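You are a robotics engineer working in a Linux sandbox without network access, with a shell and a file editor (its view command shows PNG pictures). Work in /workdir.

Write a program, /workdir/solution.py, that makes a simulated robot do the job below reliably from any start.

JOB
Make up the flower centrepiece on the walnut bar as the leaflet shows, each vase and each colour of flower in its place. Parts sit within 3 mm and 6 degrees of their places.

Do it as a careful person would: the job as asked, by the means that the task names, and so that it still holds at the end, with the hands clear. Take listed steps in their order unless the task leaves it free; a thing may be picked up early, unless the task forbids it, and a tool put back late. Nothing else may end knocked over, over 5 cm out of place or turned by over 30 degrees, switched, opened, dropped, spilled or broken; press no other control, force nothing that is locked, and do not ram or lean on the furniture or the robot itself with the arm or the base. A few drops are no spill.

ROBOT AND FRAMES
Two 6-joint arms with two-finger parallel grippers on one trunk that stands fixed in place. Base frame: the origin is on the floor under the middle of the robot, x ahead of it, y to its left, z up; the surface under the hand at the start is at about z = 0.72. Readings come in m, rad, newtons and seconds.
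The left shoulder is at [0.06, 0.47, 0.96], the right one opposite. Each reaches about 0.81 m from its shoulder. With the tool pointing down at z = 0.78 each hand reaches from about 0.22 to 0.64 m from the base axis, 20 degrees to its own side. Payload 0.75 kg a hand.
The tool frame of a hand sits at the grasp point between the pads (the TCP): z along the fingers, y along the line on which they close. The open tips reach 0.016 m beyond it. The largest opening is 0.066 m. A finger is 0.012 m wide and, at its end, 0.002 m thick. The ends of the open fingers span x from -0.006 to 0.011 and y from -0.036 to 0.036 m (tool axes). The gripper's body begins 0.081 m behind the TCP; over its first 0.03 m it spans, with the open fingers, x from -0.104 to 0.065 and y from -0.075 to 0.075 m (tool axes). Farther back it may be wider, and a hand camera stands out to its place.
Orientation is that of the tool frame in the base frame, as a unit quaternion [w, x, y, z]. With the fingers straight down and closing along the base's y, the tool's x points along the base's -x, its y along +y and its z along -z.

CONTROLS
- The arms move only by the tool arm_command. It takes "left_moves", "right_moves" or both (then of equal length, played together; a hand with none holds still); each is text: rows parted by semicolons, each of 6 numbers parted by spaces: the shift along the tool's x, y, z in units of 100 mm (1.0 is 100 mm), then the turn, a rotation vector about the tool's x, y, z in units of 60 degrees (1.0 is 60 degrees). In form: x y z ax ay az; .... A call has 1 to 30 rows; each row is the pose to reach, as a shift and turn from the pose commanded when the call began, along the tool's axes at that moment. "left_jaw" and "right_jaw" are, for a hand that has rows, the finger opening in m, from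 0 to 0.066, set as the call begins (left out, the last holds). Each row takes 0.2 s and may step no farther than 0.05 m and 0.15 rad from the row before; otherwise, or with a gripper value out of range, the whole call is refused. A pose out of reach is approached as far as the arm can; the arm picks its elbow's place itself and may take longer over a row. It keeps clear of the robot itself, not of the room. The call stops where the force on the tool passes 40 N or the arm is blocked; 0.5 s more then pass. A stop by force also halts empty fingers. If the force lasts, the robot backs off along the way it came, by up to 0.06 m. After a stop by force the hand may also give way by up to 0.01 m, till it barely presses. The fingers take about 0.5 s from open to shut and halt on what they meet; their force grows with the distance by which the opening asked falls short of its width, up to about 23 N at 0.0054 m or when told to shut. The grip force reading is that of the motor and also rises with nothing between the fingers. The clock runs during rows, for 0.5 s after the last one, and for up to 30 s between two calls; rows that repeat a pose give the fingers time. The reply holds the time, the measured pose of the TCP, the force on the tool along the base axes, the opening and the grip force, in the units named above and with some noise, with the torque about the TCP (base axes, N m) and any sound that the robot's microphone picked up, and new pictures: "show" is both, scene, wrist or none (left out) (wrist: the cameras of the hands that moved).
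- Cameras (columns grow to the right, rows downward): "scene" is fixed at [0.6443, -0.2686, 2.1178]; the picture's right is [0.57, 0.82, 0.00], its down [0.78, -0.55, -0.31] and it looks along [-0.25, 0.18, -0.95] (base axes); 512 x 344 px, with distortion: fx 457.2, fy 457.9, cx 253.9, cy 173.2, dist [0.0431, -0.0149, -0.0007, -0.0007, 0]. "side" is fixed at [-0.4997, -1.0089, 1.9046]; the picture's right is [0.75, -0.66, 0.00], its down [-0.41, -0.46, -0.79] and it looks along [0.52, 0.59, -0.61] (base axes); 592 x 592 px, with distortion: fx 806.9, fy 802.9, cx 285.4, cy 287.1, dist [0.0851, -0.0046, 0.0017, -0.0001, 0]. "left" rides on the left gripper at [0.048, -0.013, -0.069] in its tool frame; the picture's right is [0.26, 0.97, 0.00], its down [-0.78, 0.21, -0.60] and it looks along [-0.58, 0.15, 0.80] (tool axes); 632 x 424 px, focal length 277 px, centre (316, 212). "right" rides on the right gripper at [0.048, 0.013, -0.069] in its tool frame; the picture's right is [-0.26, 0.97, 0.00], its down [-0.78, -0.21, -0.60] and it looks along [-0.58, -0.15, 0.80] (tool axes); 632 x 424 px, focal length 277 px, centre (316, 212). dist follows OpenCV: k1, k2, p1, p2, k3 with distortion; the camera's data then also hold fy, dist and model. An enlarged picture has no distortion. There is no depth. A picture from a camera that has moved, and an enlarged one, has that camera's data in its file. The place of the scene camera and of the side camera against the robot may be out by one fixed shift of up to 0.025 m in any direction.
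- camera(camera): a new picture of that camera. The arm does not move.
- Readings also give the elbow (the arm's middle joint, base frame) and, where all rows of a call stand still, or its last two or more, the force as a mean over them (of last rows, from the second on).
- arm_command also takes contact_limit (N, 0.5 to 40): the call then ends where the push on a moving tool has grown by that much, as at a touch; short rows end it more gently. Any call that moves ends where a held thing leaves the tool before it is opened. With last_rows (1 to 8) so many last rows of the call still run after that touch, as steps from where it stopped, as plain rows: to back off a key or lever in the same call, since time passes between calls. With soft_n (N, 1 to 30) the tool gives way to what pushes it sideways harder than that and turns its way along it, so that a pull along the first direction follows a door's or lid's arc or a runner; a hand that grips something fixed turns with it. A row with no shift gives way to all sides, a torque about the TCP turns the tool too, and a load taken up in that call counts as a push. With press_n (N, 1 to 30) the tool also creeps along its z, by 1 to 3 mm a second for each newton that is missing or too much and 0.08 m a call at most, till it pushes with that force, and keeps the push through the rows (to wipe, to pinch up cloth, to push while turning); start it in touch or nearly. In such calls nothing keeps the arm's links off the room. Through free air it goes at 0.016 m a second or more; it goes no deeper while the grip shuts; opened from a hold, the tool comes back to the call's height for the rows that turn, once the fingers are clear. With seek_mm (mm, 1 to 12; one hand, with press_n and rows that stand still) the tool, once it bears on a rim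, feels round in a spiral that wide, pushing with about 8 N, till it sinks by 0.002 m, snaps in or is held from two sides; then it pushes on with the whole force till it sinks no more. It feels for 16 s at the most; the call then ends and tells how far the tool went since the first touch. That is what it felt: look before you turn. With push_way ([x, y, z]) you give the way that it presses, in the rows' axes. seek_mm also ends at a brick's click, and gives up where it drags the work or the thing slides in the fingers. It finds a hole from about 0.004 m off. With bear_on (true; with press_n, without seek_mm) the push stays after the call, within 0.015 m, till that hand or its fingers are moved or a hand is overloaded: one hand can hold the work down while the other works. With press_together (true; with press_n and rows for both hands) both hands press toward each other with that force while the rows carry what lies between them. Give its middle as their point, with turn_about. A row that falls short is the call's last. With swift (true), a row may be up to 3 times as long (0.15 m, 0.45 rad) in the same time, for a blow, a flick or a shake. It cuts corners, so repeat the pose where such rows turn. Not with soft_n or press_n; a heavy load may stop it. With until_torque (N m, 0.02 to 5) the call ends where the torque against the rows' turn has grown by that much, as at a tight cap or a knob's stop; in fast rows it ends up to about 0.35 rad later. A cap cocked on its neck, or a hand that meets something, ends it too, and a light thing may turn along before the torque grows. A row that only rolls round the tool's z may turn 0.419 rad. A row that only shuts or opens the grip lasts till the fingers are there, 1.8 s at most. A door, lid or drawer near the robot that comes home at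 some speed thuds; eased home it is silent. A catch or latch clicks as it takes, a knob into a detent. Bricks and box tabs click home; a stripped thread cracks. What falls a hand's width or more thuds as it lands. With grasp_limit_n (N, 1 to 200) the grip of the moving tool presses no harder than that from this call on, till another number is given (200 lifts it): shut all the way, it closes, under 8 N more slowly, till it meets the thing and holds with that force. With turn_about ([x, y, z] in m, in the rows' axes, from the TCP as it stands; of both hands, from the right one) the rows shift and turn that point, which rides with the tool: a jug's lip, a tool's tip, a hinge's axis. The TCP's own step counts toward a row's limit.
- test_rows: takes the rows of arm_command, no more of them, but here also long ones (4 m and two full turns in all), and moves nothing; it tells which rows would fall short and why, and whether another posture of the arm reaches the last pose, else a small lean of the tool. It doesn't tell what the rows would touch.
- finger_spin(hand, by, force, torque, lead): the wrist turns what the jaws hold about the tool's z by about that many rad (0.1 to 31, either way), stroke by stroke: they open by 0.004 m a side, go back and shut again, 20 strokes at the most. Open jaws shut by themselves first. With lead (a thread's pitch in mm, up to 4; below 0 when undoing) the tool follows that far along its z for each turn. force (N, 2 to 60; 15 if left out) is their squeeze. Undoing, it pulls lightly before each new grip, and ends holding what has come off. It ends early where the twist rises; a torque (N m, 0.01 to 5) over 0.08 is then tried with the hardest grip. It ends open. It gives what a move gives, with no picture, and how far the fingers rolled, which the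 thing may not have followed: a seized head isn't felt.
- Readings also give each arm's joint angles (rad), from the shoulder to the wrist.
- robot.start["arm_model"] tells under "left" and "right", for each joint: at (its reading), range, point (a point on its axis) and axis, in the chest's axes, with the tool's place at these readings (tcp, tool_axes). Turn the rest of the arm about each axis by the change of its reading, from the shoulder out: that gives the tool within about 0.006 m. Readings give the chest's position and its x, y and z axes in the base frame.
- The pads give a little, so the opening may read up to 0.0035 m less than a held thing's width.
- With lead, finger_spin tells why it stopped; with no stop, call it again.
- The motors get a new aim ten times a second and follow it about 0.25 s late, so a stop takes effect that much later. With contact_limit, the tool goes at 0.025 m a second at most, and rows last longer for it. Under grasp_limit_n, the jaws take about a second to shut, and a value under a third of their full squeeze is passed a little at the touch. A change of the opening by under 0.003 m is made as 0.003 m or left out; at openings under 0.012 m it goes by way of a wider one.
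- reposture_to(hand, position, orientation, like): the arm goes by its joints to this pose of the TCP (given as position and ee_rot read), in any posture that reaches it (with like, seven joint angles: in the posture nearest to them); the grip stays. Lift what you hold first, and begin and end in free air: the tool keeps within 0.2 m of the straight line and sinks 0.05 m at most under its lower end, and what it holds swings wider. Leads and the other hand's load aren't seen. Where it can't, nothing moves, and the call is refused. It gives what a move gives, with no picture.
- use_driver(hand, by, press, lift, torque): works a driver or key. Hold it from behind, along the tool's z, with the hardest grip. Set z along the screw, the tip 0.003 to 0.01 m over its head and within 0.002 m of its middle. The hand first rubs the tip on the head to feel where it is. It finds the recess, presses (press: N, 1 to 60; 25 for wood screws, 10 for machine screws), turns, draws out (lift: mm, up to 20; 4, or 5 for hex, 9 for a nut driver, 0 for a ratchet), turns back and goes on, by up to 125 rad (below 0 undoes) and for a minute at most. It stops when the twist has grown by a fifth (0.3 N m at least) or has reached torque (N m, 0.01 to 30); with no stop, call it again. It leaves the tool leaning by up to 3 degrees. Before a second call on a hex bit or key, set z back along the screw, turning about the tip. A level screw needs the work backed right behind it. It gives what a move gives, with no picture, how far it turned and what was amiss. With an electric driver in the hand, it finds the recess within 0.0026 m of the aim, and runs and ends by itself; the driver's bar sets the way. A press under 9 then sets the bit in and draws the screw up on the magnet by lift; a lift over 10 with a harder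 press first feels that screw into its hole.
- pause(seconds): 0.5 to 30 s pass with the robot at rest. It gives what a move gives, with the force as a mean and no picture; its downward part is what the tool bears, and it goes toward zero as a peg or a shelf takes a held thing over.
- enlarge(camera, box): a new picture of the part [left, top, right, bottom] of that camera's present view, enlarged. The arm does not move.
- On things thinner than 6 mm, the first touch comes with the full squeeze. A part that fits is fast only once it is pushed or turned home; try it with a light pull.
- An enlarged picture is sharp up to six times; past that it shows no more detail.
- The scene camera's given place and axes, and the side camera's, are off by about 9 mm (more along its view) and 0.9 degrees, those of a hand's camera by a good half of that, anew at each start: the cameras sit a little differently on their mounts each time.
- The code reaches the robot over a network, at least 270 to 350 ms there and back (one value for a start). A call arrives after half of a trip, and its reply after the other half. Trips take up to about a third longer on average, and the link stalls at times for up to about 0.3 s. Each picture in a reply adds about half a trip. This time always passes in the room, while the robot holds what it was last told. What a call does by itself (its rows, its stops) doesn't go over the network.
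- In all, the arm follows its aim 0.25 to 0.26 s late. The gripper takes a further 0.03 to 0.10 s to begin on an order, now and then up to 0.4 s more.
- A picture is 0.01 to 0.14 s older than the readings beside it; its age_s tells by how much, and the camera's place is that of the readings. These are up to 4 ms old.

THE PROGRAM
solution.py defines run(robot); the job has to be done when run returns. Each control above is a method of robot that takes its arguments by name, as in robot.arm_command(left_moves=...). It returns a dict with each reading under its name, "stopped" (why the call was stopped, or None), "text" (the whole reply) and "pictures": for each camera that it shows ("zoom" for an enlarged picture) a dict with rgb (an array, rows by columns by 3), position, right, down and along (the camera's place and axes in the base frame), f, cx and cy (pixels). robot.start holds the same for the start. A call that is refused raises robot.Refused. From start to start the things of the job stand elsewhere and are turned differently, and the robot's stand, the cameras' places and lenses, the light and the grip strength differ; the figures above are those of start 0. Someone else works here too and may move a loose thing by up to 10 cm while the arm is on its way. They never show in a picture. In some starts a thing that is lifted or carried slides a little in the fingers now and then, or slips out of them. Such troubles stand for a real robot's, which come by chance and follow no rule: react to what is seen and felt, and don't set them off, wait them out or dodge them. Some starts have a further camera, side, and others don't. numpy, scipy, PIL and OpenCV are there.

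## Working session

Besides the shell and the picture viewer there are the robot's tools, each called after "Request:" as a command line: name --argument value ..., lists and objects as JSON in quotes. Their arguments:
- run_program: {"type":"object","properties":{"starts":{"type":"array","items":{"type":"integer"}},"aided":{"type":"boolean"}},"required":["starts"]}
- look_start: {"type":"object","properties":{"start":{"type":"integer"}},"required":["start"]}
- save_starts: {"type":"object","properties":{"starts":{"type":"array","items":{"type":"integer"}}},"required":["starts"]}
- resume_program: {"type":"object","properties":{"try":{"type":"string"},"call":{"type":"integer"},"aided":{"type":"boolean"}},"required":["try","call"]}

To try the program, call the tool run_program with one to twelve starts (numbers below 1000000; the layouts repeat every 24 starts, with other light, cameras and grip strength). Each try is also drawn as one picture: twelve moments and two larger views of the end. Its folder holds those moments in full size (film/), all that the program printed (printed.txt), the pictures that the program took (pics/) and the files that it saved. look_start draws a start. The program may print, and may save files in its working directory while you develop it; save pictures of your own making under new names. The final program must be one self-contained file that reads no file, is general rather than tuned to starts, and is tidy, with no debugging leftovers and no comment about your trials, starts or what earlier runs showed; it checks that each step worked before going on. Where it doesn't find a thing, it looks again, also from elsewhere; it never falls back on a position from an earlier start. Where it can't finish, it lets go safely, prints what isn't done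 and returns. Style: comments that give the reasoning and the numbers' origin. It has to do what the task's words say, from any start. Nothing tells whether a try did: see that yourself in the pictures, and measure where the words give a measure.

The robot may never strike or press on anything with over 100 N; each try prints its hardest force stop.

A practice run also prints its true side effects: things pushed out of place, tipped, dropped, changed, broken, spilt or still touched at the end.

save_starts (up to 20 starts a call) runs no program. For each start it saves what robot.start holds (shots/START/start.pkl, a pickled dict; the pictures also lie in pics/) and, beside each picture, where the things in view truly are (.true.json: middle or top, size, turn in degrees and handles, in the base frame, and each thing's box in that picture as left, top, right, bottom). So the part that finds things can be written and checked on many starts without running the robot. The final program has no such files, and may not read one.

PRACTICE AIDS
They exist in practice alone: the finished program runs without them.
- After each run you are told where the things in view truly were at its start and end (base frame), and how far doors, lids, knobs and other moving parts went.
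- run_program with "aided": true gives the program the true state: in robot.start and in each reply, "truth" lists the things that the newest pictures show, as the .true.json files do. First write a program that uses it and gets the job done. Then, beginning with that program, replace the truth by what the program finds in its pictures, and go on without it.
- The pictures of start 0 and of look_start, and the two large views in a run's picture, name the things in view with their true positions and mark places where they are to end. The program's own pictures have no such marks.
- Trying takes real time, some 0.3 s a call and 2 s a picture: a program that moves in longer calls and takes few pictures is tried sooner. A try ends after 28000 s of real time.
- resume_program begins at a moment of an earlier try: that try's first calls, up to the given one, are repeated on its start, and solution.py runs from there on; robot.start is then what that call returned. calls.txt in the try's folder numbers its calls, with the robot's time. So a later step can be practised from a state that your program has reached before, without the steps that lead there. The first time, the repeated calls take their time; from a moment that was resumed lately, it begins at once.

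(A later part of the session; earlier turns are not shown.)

```bash
cd /workdir; cat src/d_things.py src/e_parts.py src/f_calib.py
```

```text
# ---------------------------------------------------------------------------------- the things

# The bar, measured in enlarged pictures.  Its x runs from the leaflet's left to its right, its
# y away from the robot: seven vase sockets at the back, three cup sockets in front.
BAR_HALF = np.array([0.185, 0.060, 0.015])
BAR_TOP = TABLE + 0.030
SOCKETS = np.array([[0.052 * k, 0.028, 0] for k in range(-3, 4)] + [[0.104 * k, -0.026, 0] for k in (-1, 0, 1)])
SOCKET_RADII = [0.0134] * 7 + [0.0234] * 3


def box_distance(points, middle, axes, half):
    d = abs((points - middle) @ axes) - half
    return norm(np.maximum(d, 0)) + np.minimum(d.max(-1), 0)


class Bar:
    def __init__(self, x, y, yaw, filled=()):
        self.place = np.array([x, y, yaw], float)
        self.axes = turn(2, yaw)
        self.top = np.array([x, y, BAR_TOP])
        self.filled = filled  # sockets with a part in them, whose rims say nothing

    def moved(self, x):
        return Bar(*(self.place + x), self.filled)

    def socket(self, index):
        return self.top + self.axes @ SOCKETS[index]

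    def outline(self, eye):
        pieces = []
        for index, radius in enumerate(SOCKET_RADII):
            out = ring(28 if index < 7 else 40) @ self.axes.T
            pieces.append((self.socket(index) + radius * out, out[:, [1, 0, 2]] * [-1, 1, 0], out,
                           1, index not in self.filled))
        for i, count in ((0, 22), (1, 64)):
            along = self.axes[:, 1 - i]
            run = np.linspace(-0.96, 0.96, count)[:, None] * BAR_HALF[1 - i] * along
            for out in (self.axes[:, i], -self.axes[:, i]):
                middle = self.top + BAR_HALF[i] * out
                # Where the side is in view, the top's edge lies between two faces of walnut and
                # the lighter table begins at the foot; elsewhere it begins at the top's edge.
                in_view = unit(eye - middle) @ out
                pieces.append((middle + run, along, out, int(in_view < 0), True))
                pieces.append((middle + run - 2 * BAR_HALF[2] * UP, along, out, 1, in_view > 0.06))
        return Outline(pieces)

    def distance(self, points):
        return box_distance(points, self.top - BAR_HALF[2] * UP, self.axes, BAR_HALF)

    def probes(self, gap):
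        """Pairs of points astride the edges, the first of each on the lighter side."""
        outline = self.outline(self.top + UP)
        points, out = outline.points[outline.facing][::2], outline.out[outline.facing][::2]
        return points + gap * out, points - gap * out


def lightness(view, blur):
    return np.log(cv2.GaussianBlur(view.rgb[..., 1].astype(np.float32), (0, 0), blur) + 10)


def spot_bar(view, filled=()):
    """Search the whole table for the bar: dark sockets in a slab that is darker than the table."""
    xs, ys = np.arange(0.15, 0.95, 0.002), np.arange(-0.6, 0.6, 0.002)
    picture, _ = view.plan(xs, ys, BAR_TOP, lightness(view, 0.7))
    slopes = [cv2.Sobel(picture, cv2.CV_32F, *order) / 8 for order in ((0, 1), (1, 0))]
    size = np.hypot(*slopes) + 0.03  # edges count by their direction, hardly by their contrast
    best = (-1.0, None)
    for yaw in np.radians(np.arange(-130, -49, 2)):
        outline = Bar(0, 0, yaw, filled).outline(UP * 2)
        keep = outline.facing
        cells = np.round(outline.points[keep, :2] / 0.002).astype(int) + 100
        score = 0
        for i in (0, 1):
            kernel = np.zeros((201, 201), np.float32)
            np.add.at(kernel, tuple(cells.T), outline.out[keep, i] / keep.sum())
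            score = score + cv2.filter2D(slopes[i] / size, -1, kernel, borderType=cv2.BORDER_CONSTANT)
        row, column = np.unravel_index(score.argmax(), score.shape)
        if score.max() > best[0]:
            best = (score.max(), Bar(xs[row], ys[column], yaw, filled))
    note("spot_bar", best[0], best[1].place)  #DBG
    return best[1] if best[0] > 0.25 else None


def first_aim(view, bar, hidden):
    """A rough camera correction for an uncalibrated hand: slide the bar's pattern over the picture.

    The range covers 6 degrees of wrist error together with the scene camera's 35 mm.
    """
    picture = lightness(view, 1.5)
    light, dark = bar.probes(0.004)
    shifts = grid(*[np.arange(-72, 73, 3)] * 2)[:, None]
    open_air = (~hidden).astype(np.float32)
    best = (-np.inf,)
    for rise, roll in grid([-0.03, -0.015, 0, 0.015, 0.03], np.radians(np.arange(-8, 9, 2))):
        trial = view.nudged(np.r_[0, 0, rise, 0, 0, roll])
        a, b = trial.project(light) + shifts, trial.project(dark) + shifts
        contrast = np.clip(sample(picture, a) - sample(picture, b), -0.25, 0.25)
        score = np.sum(contrast * sample(open_air, b) * view.inside(b), 1)
        if score.max() > best[0]:
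            best = (score.max(), trial.project(dark) + shifts[score.argmax()])
    x, keep = np.zeros(6), view.inside(best[1])
    for _ in range(4):
        trials = [view.nudged(x + d).project(dark[keep]).ravel() for d in np.vstack([np.zeros(6), 1e-5 * np.eye(6)])]
        slope = (np.array(trials[1:]) - trials[0]).T / 1e-5
        hold = np.diag([1e5] * 3 + [1e3] * 3)
        x += np.linalg.solve(slope.T @ slope + hold, slope.T @ (best[1][keep].ravel() - trials[0]) - hold @ x)
    return x


# Each kind of part as fitted to pictures from two sides: its radius, its height, the radius of
# its mouth, and the height of the chamfer round its foot.
SHAPES = {"tall": (0.013, 0.105, 0.009, 0.0), "short": (0.013, 0.075, 0.009, 0.0),
          "cup": (0.023, 0.0347, 0.0202, 0.0017), "tealight": (0.0191, 0.0162, 0.0, 0.0),
          "flower": (0.002, 0.134, 0.0, 0.0)}
HEAD_RADIUS, HEAD_HEIGHT = 0.021, 0.014
HEART_RADIUS, HEART_HEIGHT = 0.0057, 0.130
BLOCK_TOP, BLOCK_FLOOR = TABLE + 0.040, TABLE + 0.008  # the flowers' block and the bottom of its holes


def cylinder_distance(points, foot, axis, radius, low, high):
    along = (points - foot) @ axis
    out = np.sqrt(np.maximum(np.sum((points - foot) ** 2, -1) - along ** 2, 0)) - radius
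    beyond = np.maximum(low - along, along - high)
    return np.hypot(np.maximum(out, 0), np.maximum(beyond, 0)) + np.minimum(np.maximum(out, beyond), 0)


class Part:
    """A vase, cup, tealight or flower: a cylinder from its foot along its axis."""

    def __init__(self, kind, foot, axis=UP, colour=None):
        self.kind, self.colour, self.name = kind, colour, object()
        self.foot, self.axis = np.array(foot, float), np.array(axis, float)
        self.radius, self.height, self.mouth, self.chamfer = SHAPES[kind]
        self.sunk = 0.0  # how much of its lower end is out of sight in a hole
        self.place = None  # the socket that it stands in or over, once it is put there
        self.seated = False  # whether it was seen to sit there as it should
        self.lost = False  # whether it has turned out not to be where it is noted

    @property
    def top(self):
        return self.foot + self.height * self.axis

    @property
    def middle(self):
        return self.foot + self.height / 2 * self.axis

    def way_out(self):
        """The shift that takes it out of its hole, or off what it lies on."""
        return (self.sunk + 0.013) * (self.axis if self.sunk else UP)

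    def at(self, foot, axis):
        other = copy.copy(self)
        other.foot, other.axis = foot, axis
        return other

    def tipped(self, angles, height):
        """Tipped by two small angles about the point at that height of its axis."""
        axis = unit(self.axis + frame_about(self.axis)[:, :2] @ angles)
        return self.at(self.foot + (self.axis - axis) * height, axis)

    def moved(self, x):
        """Shifted by x[:3], and tipped about its middle by x[3:5]."""
        return self.at(self.foot + x[:3], self.axis).tipped(x[3:5], self.height / 2)

    def distance(self, points):
        d = cylinder_distance(points, self.foot, self.axis, self.radius, 0, self.height)
        if self.kind == "flower":
            d = np.minimum(d, cylinder_distance(points, self.foot, self.axis, HEAD_RADIUS,
                                                self.height - HEAD_HEIGHT, self.height))
        return d

    def outline(self, eye):
        flower = self.kind == "flower"
        offset = eye - self.foot
        rise = offset @ self.axis
        toward = unit(offset - rise * self.axis)
        side, away = np.cross(self.axis, toward), max(offset @ toward, 1e-4)
        cos, above = min(self.radius / away, 1.0), (rise - self.height) / away
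        heights = np.arange(0.003, self.height - (0.019 if flower else 0.002), 0.002)
        shown = (heights > self.sunk + 0.002) & (cos < 0.7)
        if flower:
            shown &= self.height - HEAD_HEIGHT - heights > above * HEAD_RADIUS
        pieces = []
        for sign in (1, -1):
            out = cos * toward + sign * np.sqrt(1 - cos ** 2) * side
            pieces.append((self.foot + self.radius * out + heights[:, None] * self.axis, self.axis, out, int(flower), shown))
        if flower:  # the stem's round end, and the heart, a ball flattened to 0.68
            for height, radius, flat, count in ((self.radius, self.radius, 1.0, 12), (HEART_HEIGHT, HEART_RADIUS, 0.68, 44)):
                squash = np.eye(3) + (flat - 1) * np.outer(self.axis, self.axis)
                up = unit(np.cross(np.linalg.solve(squash, offset - height * self.axis), side))
                out = ring(count) @ np.array([side, up, 0 * up])
                along = ring(count) @ np.array([up, -side, 0 * up]) @ squash
                if flat == 1:
                    shown = (out @ up < 0) & (self.sunk == 0)
                else:  # from low down the petals cover its lower half
                    shown = (above > 0.6) | (above > 0.15) & (out @ up > 0.3)
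                pieces.append((self.foot + height * self.axis + radius * out @ squash, along, out, int(flat == 1), shown))
            return Outline(pieces)
        out = ring(int(self.radius / 0.0004)) @ np.array([toward, side, self.axis])
        along, near = np.cross(self.axis, out), out @ toward > cos + 0.15
        pieces.append((self.foot + self.radius * out + self.chamfer * self.axis, along, out,
                       0, (near | (rise < 0)) & (self.sunk == 0)))
        vase = self.kind in ("tall", "short")  # whose top does not stand out against its near side
        pieces.append((self.top + (self.radius - 0.0002) * out - 0.0002 * self.axis, along, out,
                       0, ~near | (above > 0.2 and not vase) if above > 0 else near))
        if vase:
            pieces.append((self.top + self.mouth * out, along, out, 0, above > 0.3))
        elif self.kind == "cup":  # its rounded rim ends inside 0.9 mm down, and it has a seam 8.4 mm down
            pieces.append((self.top + self.mouth * out - 0.0009 * self.axis, along, out,
                           0, (out @ toward < -0.4) & (above > 0.15)))
            pieces.append((self.top + self.radius * out - 0.0084 * self.axis, along, out, 0, out @ toward > cos + 0.35))
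        return Outline(pieces)


class Box:
    def __init__(self, middle, axes, half):
        self.middle, self.axes, self.half = np.array(middle), axes, np.array(half)

    def distance(self, points):
        return box_distance(points, self.middle, self.axes, self.half)


# The gripper behind its fingers, in tool axes (middle, half size), measured in the other hand's
# pictures: the fingers' rail, the camera, the bracket on the other side, and the wrist.
HAND_BOXES = [([0.0025, 0, -0.087], [0.0225, 0.075, 0.019]), ([0.050, 0, -0.083], [0.015, 0.027, 0.020]),
              ([-0.06, 0, -0.112], [0.06, 0.025, 0.026]), ([0, 0, -0.17], [0.035, 0.04, 0.065])]
FINGER_TIP, FINGER_MIDDLE = 0.016, 0.0035  # where the fingers end along z, and where they lie along x


def finger_section(back):
    """Half the width and the thickness of a finger, that far back from its tip."""
    return np.minimum(0.005 + 0.42 * back, 0.031), np.minimum(0.002 + 0.39 * back, 0.026)


class Hand:
    """A gripper as something that stands in the way."""

    def __init__(self, tcp, axes, width, margin=0.0, boxes=HAND_BOXES):
        self.tcp, self.axes, self.width, self.margin, self.boxes = tcp, axes, width, margin, boxes

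    def distance(self, points):
        p = (points - self.tcp) @ self.axes
        back, y = FINGER_TIP - p[..., 2], abs(p[..., 1]) - self.width / 2
        half, thick = finger_section(back)
        x = abs(p[..., 0] - FINGER_MIDDLE)
        d = np.max([-back, back - 0.084, -y, 0.93 * (y - thick), 0.93 * (x - half)], 0)
        for middle, size in self.boxes:
            d = np.minimum(d, box_distance(p, middle, np.eye(3), size) - self.margin)
        return d


def hand_points(width):
    """Points over the gripper's surface in tool axes, closest together near the finger tips."""
    points = []
    for back in (0, 0.004, 0.008, 0.013, 0.019, 0.026, 0.034, 0.043, 0.053, 0.063, 0.073, 0.083):
        half, thick = finger_section(back)
        section = grid(FINGER_MIDDLE + np.linspace(-half, half, 3 if back < 0.02 else 5),
                       [width / 2, width / 2 + thick], [FINGER_TIP - back])
        points += [section, section * [1, -1, 1]]
    for middle, size in HAND_BOXES:
        cells = grid(*[np.linspace(-1, 1, int(2 * s / 0.02) + 2) for s in size])
        points.append(middle + cells[abs(cells).max(1) == 1] * size)
    return np.vstack(points)


def nearest(solids, points):
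    return np.min([solid.distance(points) for solid in solids], 0)


def shadow(eye, solids, margin=0.002):
    """A test for points that the solids hide from the eye."""
    def hidden(points):
        ray, middle = eye - points, points.mean(0)
        steps = np.minimum(np.arange(0.002, 0.45, 0.004), norm(ray)[:, None] - 0.02)
        probes = points[:, None] + unit(ray)[:, None] * steps[..., None]
        line, spread = np.linspace(middle, eye, 40), norm(points - middle).max() + 0.012
        near = [solid for solid in solids if solid.distance(line).min() < spread]
        return nearest(near, probes).min(1) < margin if near else np.zeros(len(points), bool)
    return hidden


def finger_mask(view, margin):
    """The pixels of a hand's picture that its own fingers cover."""
    mask = np.zeros(view.rgb.shape[:2], np.uint8)
    tcp, axes = view.arm.pose(view.joints + view.arm.calibration[:6])
    for sign in (1, -1):
        points = hand_points(view.width)[:200]
        points = tcp + points[(points[:, 1] * sign > 0) & (points[:, 2] > -0.06)] @ axes.T
        pixels = view.project(points[(points - view.eye) @ view.axes[:, 2] > 0.004])
        hull = cv2.convexHull(np.clip(pixels, -5000, 5000).astype(np.int32))
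        cv2.fillConvexPoly(mask, hull, 1)
        cv2.polylines(mask, [hull], True, 1, 2 * margin)
    return mask > 0


# -------------------------------------------------------------------------------- calibration

CAMERA_IN_TOOL = np.array([0.048, 0, -0.069])
FREE_CAMERA = firm([0.03] * 3 + [0.1] * 3)  # a prior that leaves a camera's pose to the picture


def camera_ahead(arm, q):
    """Where the hand's camera would be in these postures, and which way it would look."""
    tcp, axes = arm.pose(q)
    return tcp + axes @ (CAMERA_IN_TOOL - [0, 0.013 * arm.out, 0]), axes @ unit(np.array([-0.58, 0.15 * arm.out, 0.80]))


def calibration_postures(arm, bar, count):
    """Postures high over everything from which the bar is in full view, as unlike as possible.

    The first looks straight at the bar with the fingers down, which is the easiest to recognise.
    """
    chance = np.random.default_rng(0)
    tcp = bar.top + chance.uniform([-0.36, -0.3, 0.185], [0.0, 0.3, 0.30], (6000, 3))
    bearing = np.arctan2(*(bar.top - tcp).T[1::-1])
    axes = tool_axes(bearing + chance.uniform(-1.3, 1.3, 6000), chance.uniform(-0.45, 0.65, 6000))
    q = arm.solve(tcp, axes @ turn(0, chance.uniform(-0.4, 0.4, 6000)))
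    eye, ahead = camera_ahead(arm, q)
    off_centre = angle_between(bar.top - eye, ahead)
    # The fingers cover the far half of the picture, so the bar has to lie on the near side.
    near_side = np.einsum("ni,nij->nj", unit(bar.top - eye), arm.pose(q)[1])[:, 0] > -0.5
    good = (arm.room(q) > 0.1) & (off_centre < 0.55) & near_side & (norm(bar.top - eye) < 0.42)
    good &= (abs(q[:, 3]) < 1.3) & (abs(q[:, 5]) < 2.0) & (arm.pose(q)[0][:, 1] * arm.out > -0.15)
    q, ease = q[good], (off_centre + angle_between(axes[..., 2], -UP) + 2 * norm(bar.top - eye))[good]
    chosen = [q[ease.argmin()]]
    while len(chosen) < count:
        chosen.append(q[np.min([norm((q - c) * [3, 2, 1.5, 1, 1.5, 0.7]) for c in chosen], 0).argmax()])
    route = chosen[:1]
    rest = chosen[1:]
    while rest:
        route.append(rest.pop(int(np.argmin([norm(c - route[-1]) for c in rest]))))
    return route


class Calibration:
    """Both arms' calibrations (15 numbers each) and the bar's place (3), fitted to pictures of the bar."""

    def __init__(self, arms, bar):
        self.arms, self.first_guess = arms, bar
        self.x, self.sights = np.zeros(33), []

    @property
    def bar(self):
        return self.first_guess.moved(self.x[30:])

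    def add(self, view, hidden=None):
        """Match the bar with the camera's pose left free, and keep the picture if that works."""
        bar, mask = self.bar, finger_mask(view, 14)
        covered = mask.astype(np.float32)
        for search in (False, True):
            start = view.nudged(first_aim(view, bar, mask)) if search else view
            sight = Sight(lambda x: (start.nudged(x), bar), range(6),
                          hidden or (lambda points: sample(covered, start.project(points)) > 0))
            x, _ = fit([sight], FREE_CAMERA, (8, 6, 4, 3, 2, 2))
            agreed, shown = sight.agreement(x)
            note("lock", view.arm.side, search, agreed, shown, x)  #DBG
            if agreed > max(120, 0.68 * shown):
                own = 15 * self.arms.index(view.arm) + np.arange(15)
                sight.model = lambda x: (view.at(*view.placed(x[own])), self.first_guess.moved(x[30:]))
                sight.unknowns = list(own) + [30, 31, 32]
                self.sights.append(sight)
                self.adjust((0, 0))
                return True
        return False

    def adjust(self, reaches):
        prior = firm(np.r_[CALIBRATION_SPREAD, CALIBRATION_SPREAD, 0.02, 0.02, 0.03])
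        self.x, _ = fit(self.sights, prior, reaches, self.x)
        for i, arm in enumerate(self.arms):
            arm.calibration = self.x[15 * i:15 * i + 15]

    def settle(self):
        """Match all pictures anew; returns the bar's true place."""
        self.adjust((0, 2, 2))
        agreed, shown = np.sum([sight.agreement(self.x) for sight in self.sights], 0)
        note("calibrated", agreed, shown, np.median(abs(np.concatenate([s.misses(self.x) for s in self.sights]))), (1000 * self.x).round())  #DBG
        if agreed < 0.6 * shown:
            raise Setback("the pictures of the bar do not agree")
        return self.bar

    def from_above(self):
        """Show the bar to each hand from postures that are safe while nothing else is known."""
        for arm in self.arms:
            kept = 0
            for q in calibration_postures(arm, self.bar, 9):
                arm.follow(arm.swing(arm.q, q, count=int(abs(q - arm.q).max() / 0.15) + 3))
                kept += self.add(arm.look())
            arm.follow(arm.swing(arm.q, arm.parked()))
            if kept < 6:
                raise Setback("too few pictures of the bar to calibrate on")
        return self.settle()
```

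```bash
cd /workdir; cat src/g_survey.py src/h_plan.py
```

```text
# ------------------------------------------------------------------------- the view from above

def workplace(bar, step):
    """The xs and ys of the table round the bar: as far as the arms reach, and a margin."""
    return bar.top[0] + np.arange(-0.37, 0.33, step), bar.top[1] + np.arange(-0.62, 0.62, step)


class SceneCamera:
    def __init__(self, robot):
        self.robot = robot
        self.correction = np.zeros(6)

    def look(self, point=None, size=None):
        if point is None:
            self.whole = View(self.robot.camera(camera="scene")["pictures"]["scene"])
            return self.whole.nudged(self.correction)
        box = self.whole.nudged(self.correction).box_around(point, size)
        return View(self.robot.enlarge(camera="scene", box=box)["pictures"]["zoom"]).nudged(self.correction)

    def calibrate(self, bar):
        """Find the camera's pose from the bar, whose place the hands have measured."""
        seen = spot_bar(self.look(), bar.filled)
        if seen is None:
            raise Setback("the scene camera does not see the bar")
        view = self.look(seen.top, 0.34)
        sight = Sight(lambda x: (view.nudged(x), bar), range(6))
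        shift = np.r_[bar.top - seen.top, 0, 0, 0]
        x, _ = fit([sight], firm([0.02] * 3 + [0.012] * 3), (12, 8, 6, 4, 3, 2, 2), shift)
        agreed, shown = sight.agreement(x)
        note("scene camera", agreed, shown, x)  #DBG
        if agreed < 0.55 * shown:
            raise Setback("the bar is not where the hands saw it")
        self.correction = np.r_[self.correction[:3] + x[:3],
                                to_rotvec(from_rotvec(x[3:]) @ from_rotvec(self.correction[3:]))]

    def overview(self, bar, around=None):
        """Enlarged pictures joined into one that looks straight down, a millimetre to the pixel.

        It is sharp round the given points, or else all over.
        """
        whole = self.look()
        xs, ys = workplace(bar, 0.001)
        coarse, open_ = whole.plan(xs, ys, TABLE)
        joined = coarse.copy()
        cells = grid(xs[::20], ys[::20], [TABLE])
        wanted = open_[::20, ::20].ravel() & (np.sum(((cells - bar.top)[:, :2] / [0.29, 0.56]) ** 4, 1) < 1)
        if around is not None:
            wanted &= norm(cells[:, None] - [on_level(whole, point, TABLE) for point in around]).min(1) < 0.04
        pixels = whole.project(cells)
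        for _ in range(9):
            if wanted.sum() < (25 if around is None else 3):
                break
            box = whole.box_around(cells[len(cells) // 2], 0.42)
            half = (np.array(box[2:]) - box[:2]) / 2 - 3
            covers = np.all(abs(pixels[wanted] - pixels[::3, None]) < half, -1)
            # Cover the outermost cells first, so that no slivers are left over.
            weight = 1 + 50 * np.sum((cells[wanted] - cells[wanted].mean(0)) ** 2, -1)
            tile, inside = self.look(cells[::3][(covers @ weight).argmax()], 0.42).plan(xs, ys, TABLE)
            gain = coarse[inside].mean(0) / tile[inside].mean(0)  # each picture has its own exposure
            joined[inside] = tile[inside] * gain
            wanted &= ~inside[::20, ::20].ravel()
        f = (whole.eye[2] - TABLE) / 0.001
        corner = (whole.eye[:2] - [xs[0], ys[0]]) / 0.001 + 0.5
        return View({"rgb": joined, "position": whole.eye, "right": [0, 1, 0], "down": [1, 0, 0],
                     "along": [0, 0, -1], "f": f, "cx": corner[1], "cy": corner[0]})


def colours(view, local=False):
    """Lightness, greenness and blueness of each pixel as logarithms, less those of the table
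    round about, whose sheen changes from place to place."""
    r, g, b = np.moveaxis(np.log(view.smooth + 8), -1, 0)
    image = np.dstack([g, g - r, b - r])
    wood = image[::4, ::4].reshape(-1, 3)
    wood = wood[(wood[:, 2] < -0.25) & (wood[:, 1] < 0) & (wood[:, 0] > np.median(wood[:, 0]) - 0.3)]
    image -= np.median(wood, 0)
    small, sheen = image[::4, ::4], np.zeros(3, np.float32)
    for most in (0.6, 0.3) * local:
        wood = np.all(abs(small - sheen) < [most + 0.1, 0.2, most], -1).astype(np.float32)
        sheen = cv2.GaussianBlur(small * wood[..., None], (0, 0), 9) / (cv2.GaussianBlur(wood, (0, 0), 9)[..., None] + 0.02)
    return image - cv2.resize(sheen, image.shape[1::-1]) if local else image


def round_things(view, xs, ys, z, radii):
    """Where the picture has rings of these radii on the level z: (score, centre), best first."""
    picture, inside = view.plan(xs, ys, z, np.log(view.smooth + 20))
    gx, gy = (cv2.Sobel(picture, cv2.CV_32F, *order) / 8 for order in ((0, 1), (1, 0)))
    size = np.sum(gx ** 2 + gy ** 2, -1) + 0.02 ** 2
    # Doubling the edges' angle makes it the same for light on dark and for dark on light.
    doubled = np.sum(gx ** 2 - gy ** 2, -1) / size, np.sum(2 * gx * gy, -1) / size
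    x, y = np.mgrid[-27:28, -27:28] * (xs[1] - xs[0])
    band = sum(np.exp(-0.5 * ((np.hypot(x, y) - r) / 0.0006) ** 2) / r for r in radii)
    angle = 2 * np.arctan2(y, x)
    score = sum(cv2.filter2D(image * inside, -1, band * wave / band.sum())
                for image, wave in zip(doubled, (np.cos(angle), np.sin(angle))))
    peaks = np.argwhere((score == cv2.dilate(score, np.ones((15, 15)))) & (score > 0.3))
    return sorted(((score[i, j], np.array([xs[i], ys[j], z])) for i, j in peaks), key=lambda p: -p[0])


def colour_round(view, image, centre, radii):
    points = np.vstack([centre + r * ring(24) for r in radii])
    return np.median(sample(image, view.project(points)), 0)


def on_level(view, point, z):
    """The point on the level z that lies behind or before this one in the picture."""
    return view.eye + (point - view.eye) * (z - view.eye[2]) / (point[2] - view.eye[2])


def spot_parts(view, bar, block, placed):
    """The upright parts that are not yet placed, by the rings on their tops and by their colours."""
    xs, ys = workplace(bar, 0.001)
    image = colours(view)
    found = []
    for score, centre in round_things(view, xs, ys, TABLE + 0.09, (0.009, 0.0128)):
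        mouth, rim = (colour_round(view, image, centre, [r]) for r in (0.003, 0.011))
        if score > 0.6 and rim[0] - mouth[0] > 0.35 and rim[2] > 0.1:
            found.append((score + 1, "short" if mouth[1] > 1.1 else "tall", None, centre))
    for score, centre in round_things(view, xs, ys, BLOCK_FLOOR + 0.132, (HEART_RADIUS + 0.0005,)):
        heart, petals = (colour_round(view, image, centre, r) for r in ([0.003], [0.011, 0.014]))
        colour = "red" if petals[1] < -0.9 else "white" if petals[2] > 0 else "yellow"
        in_block = block and block.distance(centre - 0.11 * UP) < 0.005
        if score > 0.6 and heart[2] < -0.4 and -0.2 < heart[1] < 0.7 and in_block:
            found.append((score + 1, "flower", colour, centre))
    # A cup's inner ring passes for a tealight and the other way round, but with a lower score.
    for kind in ("cup", "tealight"):
        radius, height = SHAPES[kind][:2]
        for score, centre in round_things(view, xs, ys, TABLE + height, (radius - 0.0002,)):
            light, green, blue = colour_round(view, image, centre, [0.006, 0.012])
            if score > 0.62 and abs(green) < 0.5 and (light > 0 or kind == "cup") and bar.distance(centre) > 0.012:
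                found.append((score, kind, None, centre))
    parts = []
    for score, kind, colour, centre in sorted(found, key=lambda f: -f[0]):
        floor = BLOCK_FLOOR if kind == "flower" else TABLE
        height = SHAPES[kind][1]
        part = Part(kind, on_level(view, centre, floor + height) - height * UP, colour=colour)
        part.sunk = BLOCK_TOP - BLOCK_FLOOR if kind == "flower" else 0.0
        if all(norm(on_level(view, other.top, centre[2]) - centre) > 0.018 for other in placed + parts):
            parts.append(part)
    return parts


def spot_block(view, bar):
    """The green block that holds the flowers, as a box round all that is green."""
    xs, ys = workplace(bar, 0.002)
    picture, inside = view.plan(xs, ys, BLOCK_TOP, colours(view))
    green = (picture[..., 1] > 0.6) & (picture[..., 2] < 0.9 * picture[..., 1]) & inside
    green = cv2.morphologyEx(green.astype(np.uint8), cv2.MORPH_OPEN, np.ones((4, 4)))
    green = cv2.morphologyEx(green, cv2.MORPH_CLOSE, np.ones((21, 21)))
    count, labels, stats, _ = cv2.connectedComponentsWithStats(green)
    if count < 2 or stats[1:, cv2.CC_STAT_AREA].max() < 1500:
        return None
    cells = np.argwhere(labels == 1 + stats[1:, cv2.CC_STAT_AREA].argmax())
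    middle, size, angle = cv2.minAreaRect(cells.astype(np.float32))
    return Box([xs[0] + 0.002 * middle[0], ys[0] + 0.002 * middle[1], (TABLE + BLOCK_TOP) / 2],
               turn(2, np.radians(angle)), [0.001 * size[0], 0.001 * size[1], (BLOCK_TOP - TABLE) / 2])


def spot_leaflet(view, bar):
    """The leaflet behind the bar, by its lower edge: 0.505 wide, 0.205 high, leaning by 31 degrees."""
    xs, ys = bar.top[0] + np.arange(-0.1, 0.33, 0.002), workplace(bar, 0.002)[1]
    picture, _ = view.plan(xs, ys, TABLE, colours(view))
    paper = ((picture[..., 2] > 0.15) & (abs(picture[..., 1]) < 0.4)).astype(np.float32)
    step = np.roll(paper, -2, 0) - np.maximum(np.roll(paper, 2, 0), np.roll(paper, 8, 0))
    best = (0.4, None)
    for yaw in np.radians(np.arange(-30, 30.1, 0.5)):
        kernel = np.zeros((255, 255), np.float32)
        np.add.at(kernel, tuple(np.round(127 + np.arange(-126, 127)[:, None] * turn(2, yaw)[:2, 1]).astype(int).T), 1 / 253)
        # Of two edges that are as good, the nearer one is the leaflet and the other the sill.
        score = cv2.filter2D(step, -1, kernel, borderType=cv2.BORDER_CONSTANT) - 0.001 * np.arange(len(xs))[:, None]
        row, column = np.unravel_index(score.argmax(), score.shape)
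        if score.max() > best[0]:
            axes = turn(2, yaw) @ turn(1, np.radians(31))
            best = (score.max(), Box([xs[row], ys[column], TABLE] + axes @ [0.03, 0, 0.1025], axes, [0.03, 0.258, 0.105]))
    return best[1]


# ------------------------------------------------------------------------------------ planning

SOCKET_DEPTH = 0.018  # for vases and cups alike
RECESS_DEPTH = 0.0075  # of a cup, for its tealight
BORE_DEPTH = 0.0625  # of a vase, for its flower
# How deep each kind is lowered into its hole before it is let go; the rest it slides by itself.
LOWERED = {"tall": 0.014, "short": 0.014, "cup": 0.011, "tealight": 0.004, "flower": BORE_DEPTH}
# A leaning part dips into its hole by radius x lean, about 1.5 mm, and the rim then centres it.
LEAN = {"tall": 0.11, "short": 0.11, "cup": 0.075, "tealight": 0.07, "flower": 0.0}
# A stem has a round end and 5 mm of play in its vase, so a flower always comes to lean on the rim:
# by 3 degrees if its foot is 1.7 mm toward that side, by 9 if that has slid to the other wall, as
# it does after any knock.  So it is let go leaning a little, just short of the floor and the rim.
STEM_PLAY, FLOWER_LEAN, STEM_AT_RIM = 0.0047, 0.03, 0.0035
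BACK_OFF = 0.055  # the fingers come and go along their own axis from this far

# For each kind, the ways to hold it: the height over its foot, its thickness there, how far that
# point lies beyond the TCP (low parts are taken with the very tips), and the pitches of the hand in
# degrees (at the last one the camera nearly touches).  A tealight is held so high that the tips'
# lowest corners end level with the cup's rim.  A flower is held by its stem or by its head.
GRASPS = {"tall": [(0.088, 0.026, 0.004, (0, 15, 30, 45, 55, 65, 75)), (0.068, 0.026, 0.004, (30, 45, 55, 65, 75))],
          "short": [(0.062, 0.026, 0.006, (0, 15, 30, 45, 55, 65, 72)), (0.066, 0.026, 0.010, (56, 62, 68, 74))],
          "cup": [(0.028, 0.046, 0.009, (0, 15, 30, 40, 48, 56))],
          "tealight": [(0.0135, 0.038, 0.010, (0,)), (0.0148, 0.038, 0.010, (15,)), (0.0158, 0.038, 0.010, (30, 40, 50))],
          "flower": [(height, 0.004, 0.006, (50, 62, 74)) for height in (0.088, 0.055)]
          + [(0.126, 0.040, 0.004, (0, 20, 35, 50)), (0.126, 0.040, 0.009, (62, 72, 80))]}


class Limb:
    def __init__(self, start, end):
        self.start, self.way = start, end - start

    def distance(self, points):
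        share = np.clip((points - self.start) @ self.way / (self.way @ self.way), 0, 1)
        return norm(points - self.start - share[..., None] * self.way) - 0.045


def arm_solids(arm, q=None, width=None):
    """An arm as the other one has to avoid it; the margin is for what the boxes leave out."""
    q = arm.q if q is None else q
    elbow, wrist, _, _ = links(q)
    return [Hand(*arm.pose(q), arm.width if width is None else width, 0.012),
            Limb(arm.shoulder, arm.shoulder + elbow), Limb(arm.shoulder + elbow, arm.shoulder + wrist)]


def part_points(part):
    """Points over a part's surface."""
    across = frame_about(part.axis)
    rings = [(part.radius, h) for h in np.linspace(0, part.height, int(part.height / 0.015) + 2)]
    if part.kind == "flower":
        rings += [(HEAD_RADIUS, part.height), (HEAD_RADIUS, part.height - HEAD_HEIGHT)]
    return np.vstack([part.foot + h * part.axis + r * ring(12) @ across.T for r, h in rings])


def clearance(arm, postures, width, solids, load=None, floor=TABLE):
    """The least gap in each posture between the solids or the table and the hand, the forearm and
    a load (points in tool axes).  The gripper's body is known less well than its tips."""
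    points = hand_points(width)
    doubt, tips = 0.03 * norm(points), np.flatnonzero(points[:, 2] > 0)
    if load is not None:
        points, doubt = np.vstack([points, load]), np.r_[doubt, np.zeros(len(load))]
    elbow, wrist, tcp, axes = links(postures)
    share = np.linspace(0, 1, 7)[:, None]
    points = arm.shoulder + np.concatenate([tcp[:, None] + points @ np.swapaxes(axes, 1, 2),
                                            wrist[:, None] + share * (elbow - wrist)[:, None]], 1)
    doubt = np.r_[doubt, np.full(7, 0.05)]
    points[:, tips, 2] += 0.004  # it does no harm if the tips brush what is under them
    gap = (points[..., 2] - floor - doubt).min(1)
    for solid in solids:
        # The whole gripper lies within 0.17 of a point 0.11 behind the TCP.
        near = solid.distance(arm.shoulder + tcp - 0.11 * axes[..., 2]) < 0.24 + 0.2 * isinstance(solid, (Hand, Limb))
        if near.any():
            gap[near] = np.minimum(gap[near], (solid.distance(points[near]) - doubt).min(1))
    return gap


class Grasp:
    """How an arm holds a part; the heading is free at each end, as all parts are round."""

    def __init__(self, arm, kind, height, thickness, beyond, pitch):
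        self.arm, self.height, self.thickness, self.pitch = arm, height, thickness, pitch
        self.name = (arm.side, height, pitch)
        self.axis = UP @ tool_axes(0, np.radians(pitch))  # the part's axis and foot in tool axes
        self.pads = np.array([FINGER_MIDDLE, 0, beyond])  # the point between the pads that holds it
        self.foot = self.pads - height * self.axis
        self.worth = 1 - 0.0017 * pitch - 20 * (beyond - 0.004)  # steep and deep grips are firmest
        self.by_stem = thickness < 0.01
        self.opening = thickness + (0.020 if self.by_stem else 0.014)
        # Fingers that leave a tealight must not come to grip the cup under it.
        self.release = thickness + (0.015 if self.by_stem or kind == "tealight" else 0.008)

    def pose(self, foot, heading, axis=UP):
        """The hand's pose that puts the part there, with the fingers toward the heading."""
        axes = frame_about(self.axis).T
        axes = frame_about(axis) @ turn(2, heading + np.pi / 2 - np.arctan2(axes[1, 1], axes[0, 1])) @ axes
        return foot - axes @ self.foot, axes

    def solids(self, part, heading):
        """The arm as it will be when it has left the part there, and when it has backed off."""
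        tcp, axes = self.pose(part.foot, heading, part.axis)
        return [solid for back in (0, BACK_OFF)
                for solid in arm_solids(self.arm, self.arm.solve(tcp - back * axes[:, 2], axes), self.release)]

    def best_heading(self, part, width, solids, lean=0.0, facing=None):
        """The heading for taking or leaving the part where it is, and its merit (below 0: no way).

        The hand must be clear at the part, backed off from it, and with the part raised out of
        its hole; with a lean, also while the part leans outward by that much over the hole.
        Headings along facing, or against it, are preferred.
        """
        arm, headings = self.arm, np.radians(np.arange(-180, 180, 4))
        tcp, axes = self.pose(part.foot, headings, part.axis)
        back, rise = -BACK_OFF * axes[..., 2], part.way_out()
        stages = [(tcp + shift, axes) for shift in (0, 0.4 * back, back, rise / 2, rise)]
        if lean:
            leaning = unit(UP + lean * unit((part.foot - arm.shoulder) * [1, 1, 0]))
            stages += [self.pose(part.foot + shift, headings, leaning) for shift in (rise / 3, rise)]
        q = np.array([arm.solve(*stage) for stage in stages])
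        room = np.where(abs(q - q[0]).max((0, 2)) < 1.0, arm.room(q).min(0), -1)
        gap = np.where(room > 0, 1.0, -1.0)
        # The way up from the backed-off place matters under the heads of flowers.
        upward = [arm.solve(tcp + back + height * UP, axes) for height in (0.025, 0.05)]
        for stage, postures in enumerate(list(q) + upward):
            open_ = gap > 0
            if open_.any():
                shut = 3 <= stage < len(q)
                gap[open_] = np.minimum(gap[open_], clearance(arm, postures[open_], self.thickness if shut else width,
                                                              solids + [part] * (self.by_stem and not shut)))
        merit = np.minimum(gap / 0.007, 1.0) - 0.1 + 0.2 * np.minimum(gap / 0.02, 1.0)
        ease = (0.5 + 0.5 * np.minimum(room / 0.35, 1)) * (1 - 0.03 * abs(q[0, :, 5]))
        if facing is not None:
            ease *= 1 - 0.5 * np.sin(headings - facing) ** 2
        merit = np.where(merit > 0, merit * ease, -1)
        return merit.max(), headings[merit.argmax()]


def grasps_for(arm, kind):
    return [Grasp(arm, kind, *where, pitch) for *where, pitches in GRASPS[kind] for pitch in pitches]
```

```bash
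cd /workdir; cat src/i_table.py
```

```text
# ------------------------------------------------------------------- moving about and measuring

# The share of a part's outline that agreed, the part as measured, and the doubt left of its tilt.
Measured = collections.namedtuple("Measured", "share part doubt")


def better(*measurements):
    return max(measurements, key=lambda measured: measured.share)


class Workplace:
    """What is known of the table, and the ways of moving over it and of looking at it."""

    def __init__(self, robot):
        self.robot = robot
        self.arms = [Arm(robot, "left"), Arm(robot, "right")]
        self.camera = SceneCamera(robot)
        self.bar = self.block = self.leaflet = None
        self.parts = []
        self.missed = []  # parts that a hand did not find where the scene camera had seen them
        self.setbacks, self.chance = 0, np.random.default_rng(0)
        # The platform that the arms stand on, with the 0.02 that the robot keeps from it.
        self.bounds = [Box([-0.1, 0, 0.79], np.eye(3), [0.3, 0.62, 0.065])]

    def other(self, arm):
        return self.arms[1 - self.arms.index(arm)]

    def things(self, *without):
        for arm in self.arms:
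            if arm.held:
                arm.carried()
        names = [getattr(thing, "name", thing) for thing in without]
        return [t for t in [self.bar, self.block, self.leaflet] + self.parts + self.bounds
                if t and getattr(t, "name", t) not in names]

    def seat(self, kind, index):
        """A part of that kind as it will stand at that socket."""
        floor = self.bar.socket(index) - SOCKET_DEPTH * UP
        depth, under = {"tealight": (RECESS_DEPTH, "cup"),
                        "flower": (BORE_DEPTH, "tall" if index % 2 else "short")}.get(kind, (SOCKET_DEPTH, None))
        part = Part(kind, floor + (SHAPES[under][1] - depth if under else 0) * UP)
        part.sunk, part.place = depth, index
        if kind == "flower":  # tall ones lean back and short ones forward, which leaves room for the fingers
            part.axis = unit(UP + (1 if index % 2 else -1) * FLOWER_LEAN * self.bar.axes[:, 1])
        return part

    def set_bar(self, bar):
        """Note a new place of the bar, and of all that rides on it."""
        placed = [part for part in self.parts if part.place is not None]
        for part in placed:
            part.foot = part.foot + bar.socket(part.place) - self.bar.socket(part.place)
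        self.bar, bar.filled = bar, tuple(part.place for part in placed)

    def park(self, *arms):
        for arm in arms:
            if abs(arm.q - arm.parked()).max() > 0.1:
                self.travel(arm, arm.parked())
            if not arm.aim_known:
                arm.settle_at(arm.parked())

    def way(self, arm, goal, width):
        """Up, across and down again, no higher than it takes to pass everything by 0.015.

        Returns the postures and by how much the worst of them is clearer than it has to be.
        """
        solids, other = self.things(arm.held), arm_solids(self.other(arm))
        load = part_points(arm.held.at(arm.grasp.foot, arm.grasp.axis)) if arm.held else None
        ends = clearance(arm, np.array([arm.q, goal]), width, solids, load)
        best = (-np.inf, None)
        for height in np.arange(0.78, 1.18, 0.03):
            up, down = arm.raised(arm.q, height), arm.raised(goal, height)[::-1]
            across = arm.swing(up[-1], down[0], count=int(abs(up[-1] - down[0]).max() / 0.1) + 4)
            path = np.vstack([up, across, down])
            wanted = np.r_[np.full(len(up), min(ends[0] - 0.002, 0.004)), np.full(len(across), 0.015),
                           np.full(len(down), min(ends[1] - 0.002, 0.006))]
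            apart = clearance(arm, path, width, other, load, floor=0.0)
            spare = min((clearance(arm, path, width, solids, load) - wanted).min(),
                        apart.min() - min(apart[0] - 0.001, 0.008), (arm.room(path).min() + 0.14) / 5)
            if abs(np.diff(path, axis=0)).max() < 0.9 and spare > best[0]:
                best = (spare, list(path[1:]) + [goal])
            if best[0] >= 0:
                break
        note("way", arm.side, height, best[0])  #DBG
        return best

    def travel(self, arm, goal, jaw=None):
        """Go to a posture; the other arm is sent home first if it is in the way and has nothing."""
        width = arm.width if jaw is None else max(jaw, arm.width)
        spare, path = self.way(arm, goal, width)
        other = self.other(arm)
        if spare < 0 and not other.held and abs(other.q - other.parked()).max() > 0.1:
            room, out_of_the_way = self.way(other, other.parked(), other.width)
            if room > max(spare, -0.008):
                other.follow(out_of_the_way)
                spare, path = self.way(arm, goal, width)
        if spare < -0.008:
            raise Setback("no clear way for the %s arm" % arm.side)
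        arm.follow(path, jaw=jaw)

    def watch(self, arm, targets, bearing, slope, coming=()):
        """Bring this arm's camera to where it sees the target points, if it can be along that
        bearing (or against it) and looking down by that slope.  It also keeps clear of the solids
        that are coming.  After setbacks, chance has a say, so that it looks from elsewhere."""
        solids = self.things() + arm_solids(self.other(arm))
        middle = targets.mean(0)
        bearings, slopes, distance, short = grid(np.radians(np.arange(-110, 111, 10)), np.radians([20, 28, 36, 46, 56]),
                                                 [0.17, 0.21, 0.26, 0.33, 0.42], np.radians([10, 22])).T
        bearings = bearings + np.arctan2(*(middle - arm.shoulder)[1::-1])
        ray = np.stack([np.cos(bearings) * np.cos(slopes), np.sin(bearings) * np.cos(slopes), -np.sin(slopes)], 1)
        # The camera looks 36 degrees ahead of the fingers; the target is to lie short of its axis.
        axes = tool_axes(bearings, np.radians(90 - 36) - slopes + short)
        q = arm.solve(middle - distance[:, None] * ray - axes @ CAMERA_IN_TOOL, axes)
        eye, ahead = camera_ahead(arm, q)
        outside = np.mean(angle_between(targets - eye[:, None], ahead[:, None]) > 0.72, 1)
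        merit = (abs(np.cos(bearings - bearing)) - 1.5 * distance - abs(slopes - slope) + np.minimum(arm.room(q), 0.2)
                 - 0.04 * abs(q - arm.q).max(1) - 2 * outside + 0.07 * min(self.setbacks, 3) * self.chance.normal(size=len(q)))
        good = []
        for i in np.argsort(-merit):
            if len(good) > 5 and merit[i] < sorted(good)[-6][0]:
                break
            if arm.room(q[i]) > 0.03 and clearance(arm, q[i:i + 1], JAW_MAX, solids + list(coming))[0] > 0.02:
                hidden = shadow(eye[i], solids + [Hand(*arm.pose(q[i]), JAW_MAX, boxes=[])], -0.001)(targets)
                good.append((merit[i] - 2 * hidden.mean(), i))
        for score, i in sorted(good, reverse=True)[:12]:
            spare, path = self.way(arm, q[i], JAW_MAX)
            if spare > -0.003:
                note("watch", arm.side, score, distance[i], np.degrees([bearings[i] - bearing, slopes[i]]))  #DBG
                arm.follow(path, jaw=JAW_MAX)
                return arm.look()
        raise Setback("the %s hand finds no place to look from" % arm.side)

    def hidden_from(self, view, thing):
        """A test for the points of a thing that others cover in this picture."""
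        hands = []
        if view.arm:
            hands = [Hand(*view.arm.pose(view.joints + view.arm.calibration[:6]), view.width, boxes=[]),
                     Hand(*self.other(view.arm).pose(), self.other(view.arm).width)]
        return shadow(view.eye, self.things(thing) + hands, 0.001)

    def search(self, views, groups, shifts, possible=None):
        """Of groups of parts, each tried at all the shifts, the one that lies best along the edges.

        The groups hold the same parts in different poses; what covers them is taken from the first.
        possible(part, shifts) may rule some out.
        """
        scores = np.zeros((len(groups), len(shifts)))
        for view in views:
            directions = edge_directions(view, max(1.0, 0.0006 * view.scale(groups[0][0].middle)))
            keeps = [~self.hidden_from(view, part)(part.outline(view.eye).points) for part in groups[0]]
            for row, group in zip(scores, groups):
                for part, keep in zip(group, keeps):
                    row += edge_scores(view, directions, part.outline(view.eye), keep, shifts)
        if possible:
            scores[~np.array([possible(group[0], shifts) for group in groups])] = -np.inf
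        group, shift = np.unravel_index(scores.argmax(), scores.shape)
        return [part.at(part.foot + shifts[shift], part.axis) for part in groups[group]]

    def search_tips(self, views, part, height, most, shifts, possible=None):
        """The best of a part's poses when it is tipped by up to most about that height, and shifted."""
        step = 0.0022 / max(height, part.height - height, part.radius)
        steps = step * np.arange(-int(most / step), int(most / step) + 1)
        tips = sorted((tip for tip in grid(steps, steps) if norm(tip) <= most), key=norm)
        return self.search(views, [[part.tipped(tip, height)] for tip in tips], shifts, possible)[0]

    def align(self, views, socket, but):
        """Fit the bar's place and the cameras' poses to the bar and to the vases and cups near a
        socket, but for one part.  Returns the views as corrected."""
        snap("align", self, but, views, socket)  #DBG
        bar = self.bar
        models = [(bar, bar.moved)]
        for near in self.parts:
            if near.seated and near.mouth and near is not but and norm(SOCKETS[near.place] - SOCKETS[socket]) < 0.06:
                models.append((near, lambda x, p=near: p.at(
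                    p.foot + bar.moved(x).socket(p.place) - bar.socket(p.place), p.axis)))
        owns = 3 + np.arange(6 * len(views)).reshape(-1, 6)
        sights = [Sight(lambda x, v=view, k=own, m=model: (v.nudged(x[k]), m(x[:3])), [0, 1, 2, *own],
                        self.hidden_from(view, thing)) for thing, model in models for view, own in zip(views, owns)]
        prior = block_diag(firm([0.0012, 0.0012, 0.003]), *[view.firmness for view in views])
        agreed, shown, x, information = fit_near_or_far(sights, prior)
        note("align", agreed, shown, (1000 * x[:3]).round(1), (1000 * x[3:].reshape(-1, 6)[:, :3]).round(1).tolist())  #DBG
        if shown > 60 and agreed < 0.4 * shown:
            raise Setback("the bar is not where it was")
        self.set_bar(bar.moved(x[:3]))
        views = [view.nudged(x[own]) for view, own in zip(views, owns)]
        for view, own in zip(views, owns):  # the edges' own bias of about 0.2 mm remains
            view.firmness = np.linalg.inv(np.linalg.inv(information[np.ix_(own, own)]) + np.diag([2e-4 ** 2] * 3 + [0] * 3))
        return views

    def measure(self, part, views, spread, reaches=NEAR):
        """Fit a part to pictures; spread is that of its shift and tip."""
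        snap("measure", self, part, views, spread, reaches)  #DBG
        owns = 5 + np.arange(6 * len(views)).reshape(-1, 6)
        sights = [Sight(lambda x, v=view, k=own: (v.nudged(x[k]), part.moved(x[:5])), [0, 1, 2, 3, 4, *own],
                        self.hidden_from(view, part)) for view, own in zip(views, owns)]
        x, information = fit(sights, block_diag(firm(spread), *[view.firmness for view in views]), reaches)
        agreed, shown = np.transpose([sight.agreement(x) for sight in sights])
        # A pose that suits one picture only is wrong, however much of the part that one shows.
        share = min(agreed.sum() / max(shown.sum(), 30), np.min((agreed + 6) / (shown + 6)) + 0.1)
        doubt = np.sqrt(np.linalg.eigvalsh(np.linalg.inv(information)[3:5, 3:5])[-1])
        note("measure", part.kind, np.stack([agreed, shown], 1).tolist(), (1000 * x[:5]).round(1), "%.2f %.3f" % (share, doubt))  #DBG
        _S['last'] = sights, x, agreed, shown  #DBG
        return Measured(share, part.moved(x[:5]), doubt)
```

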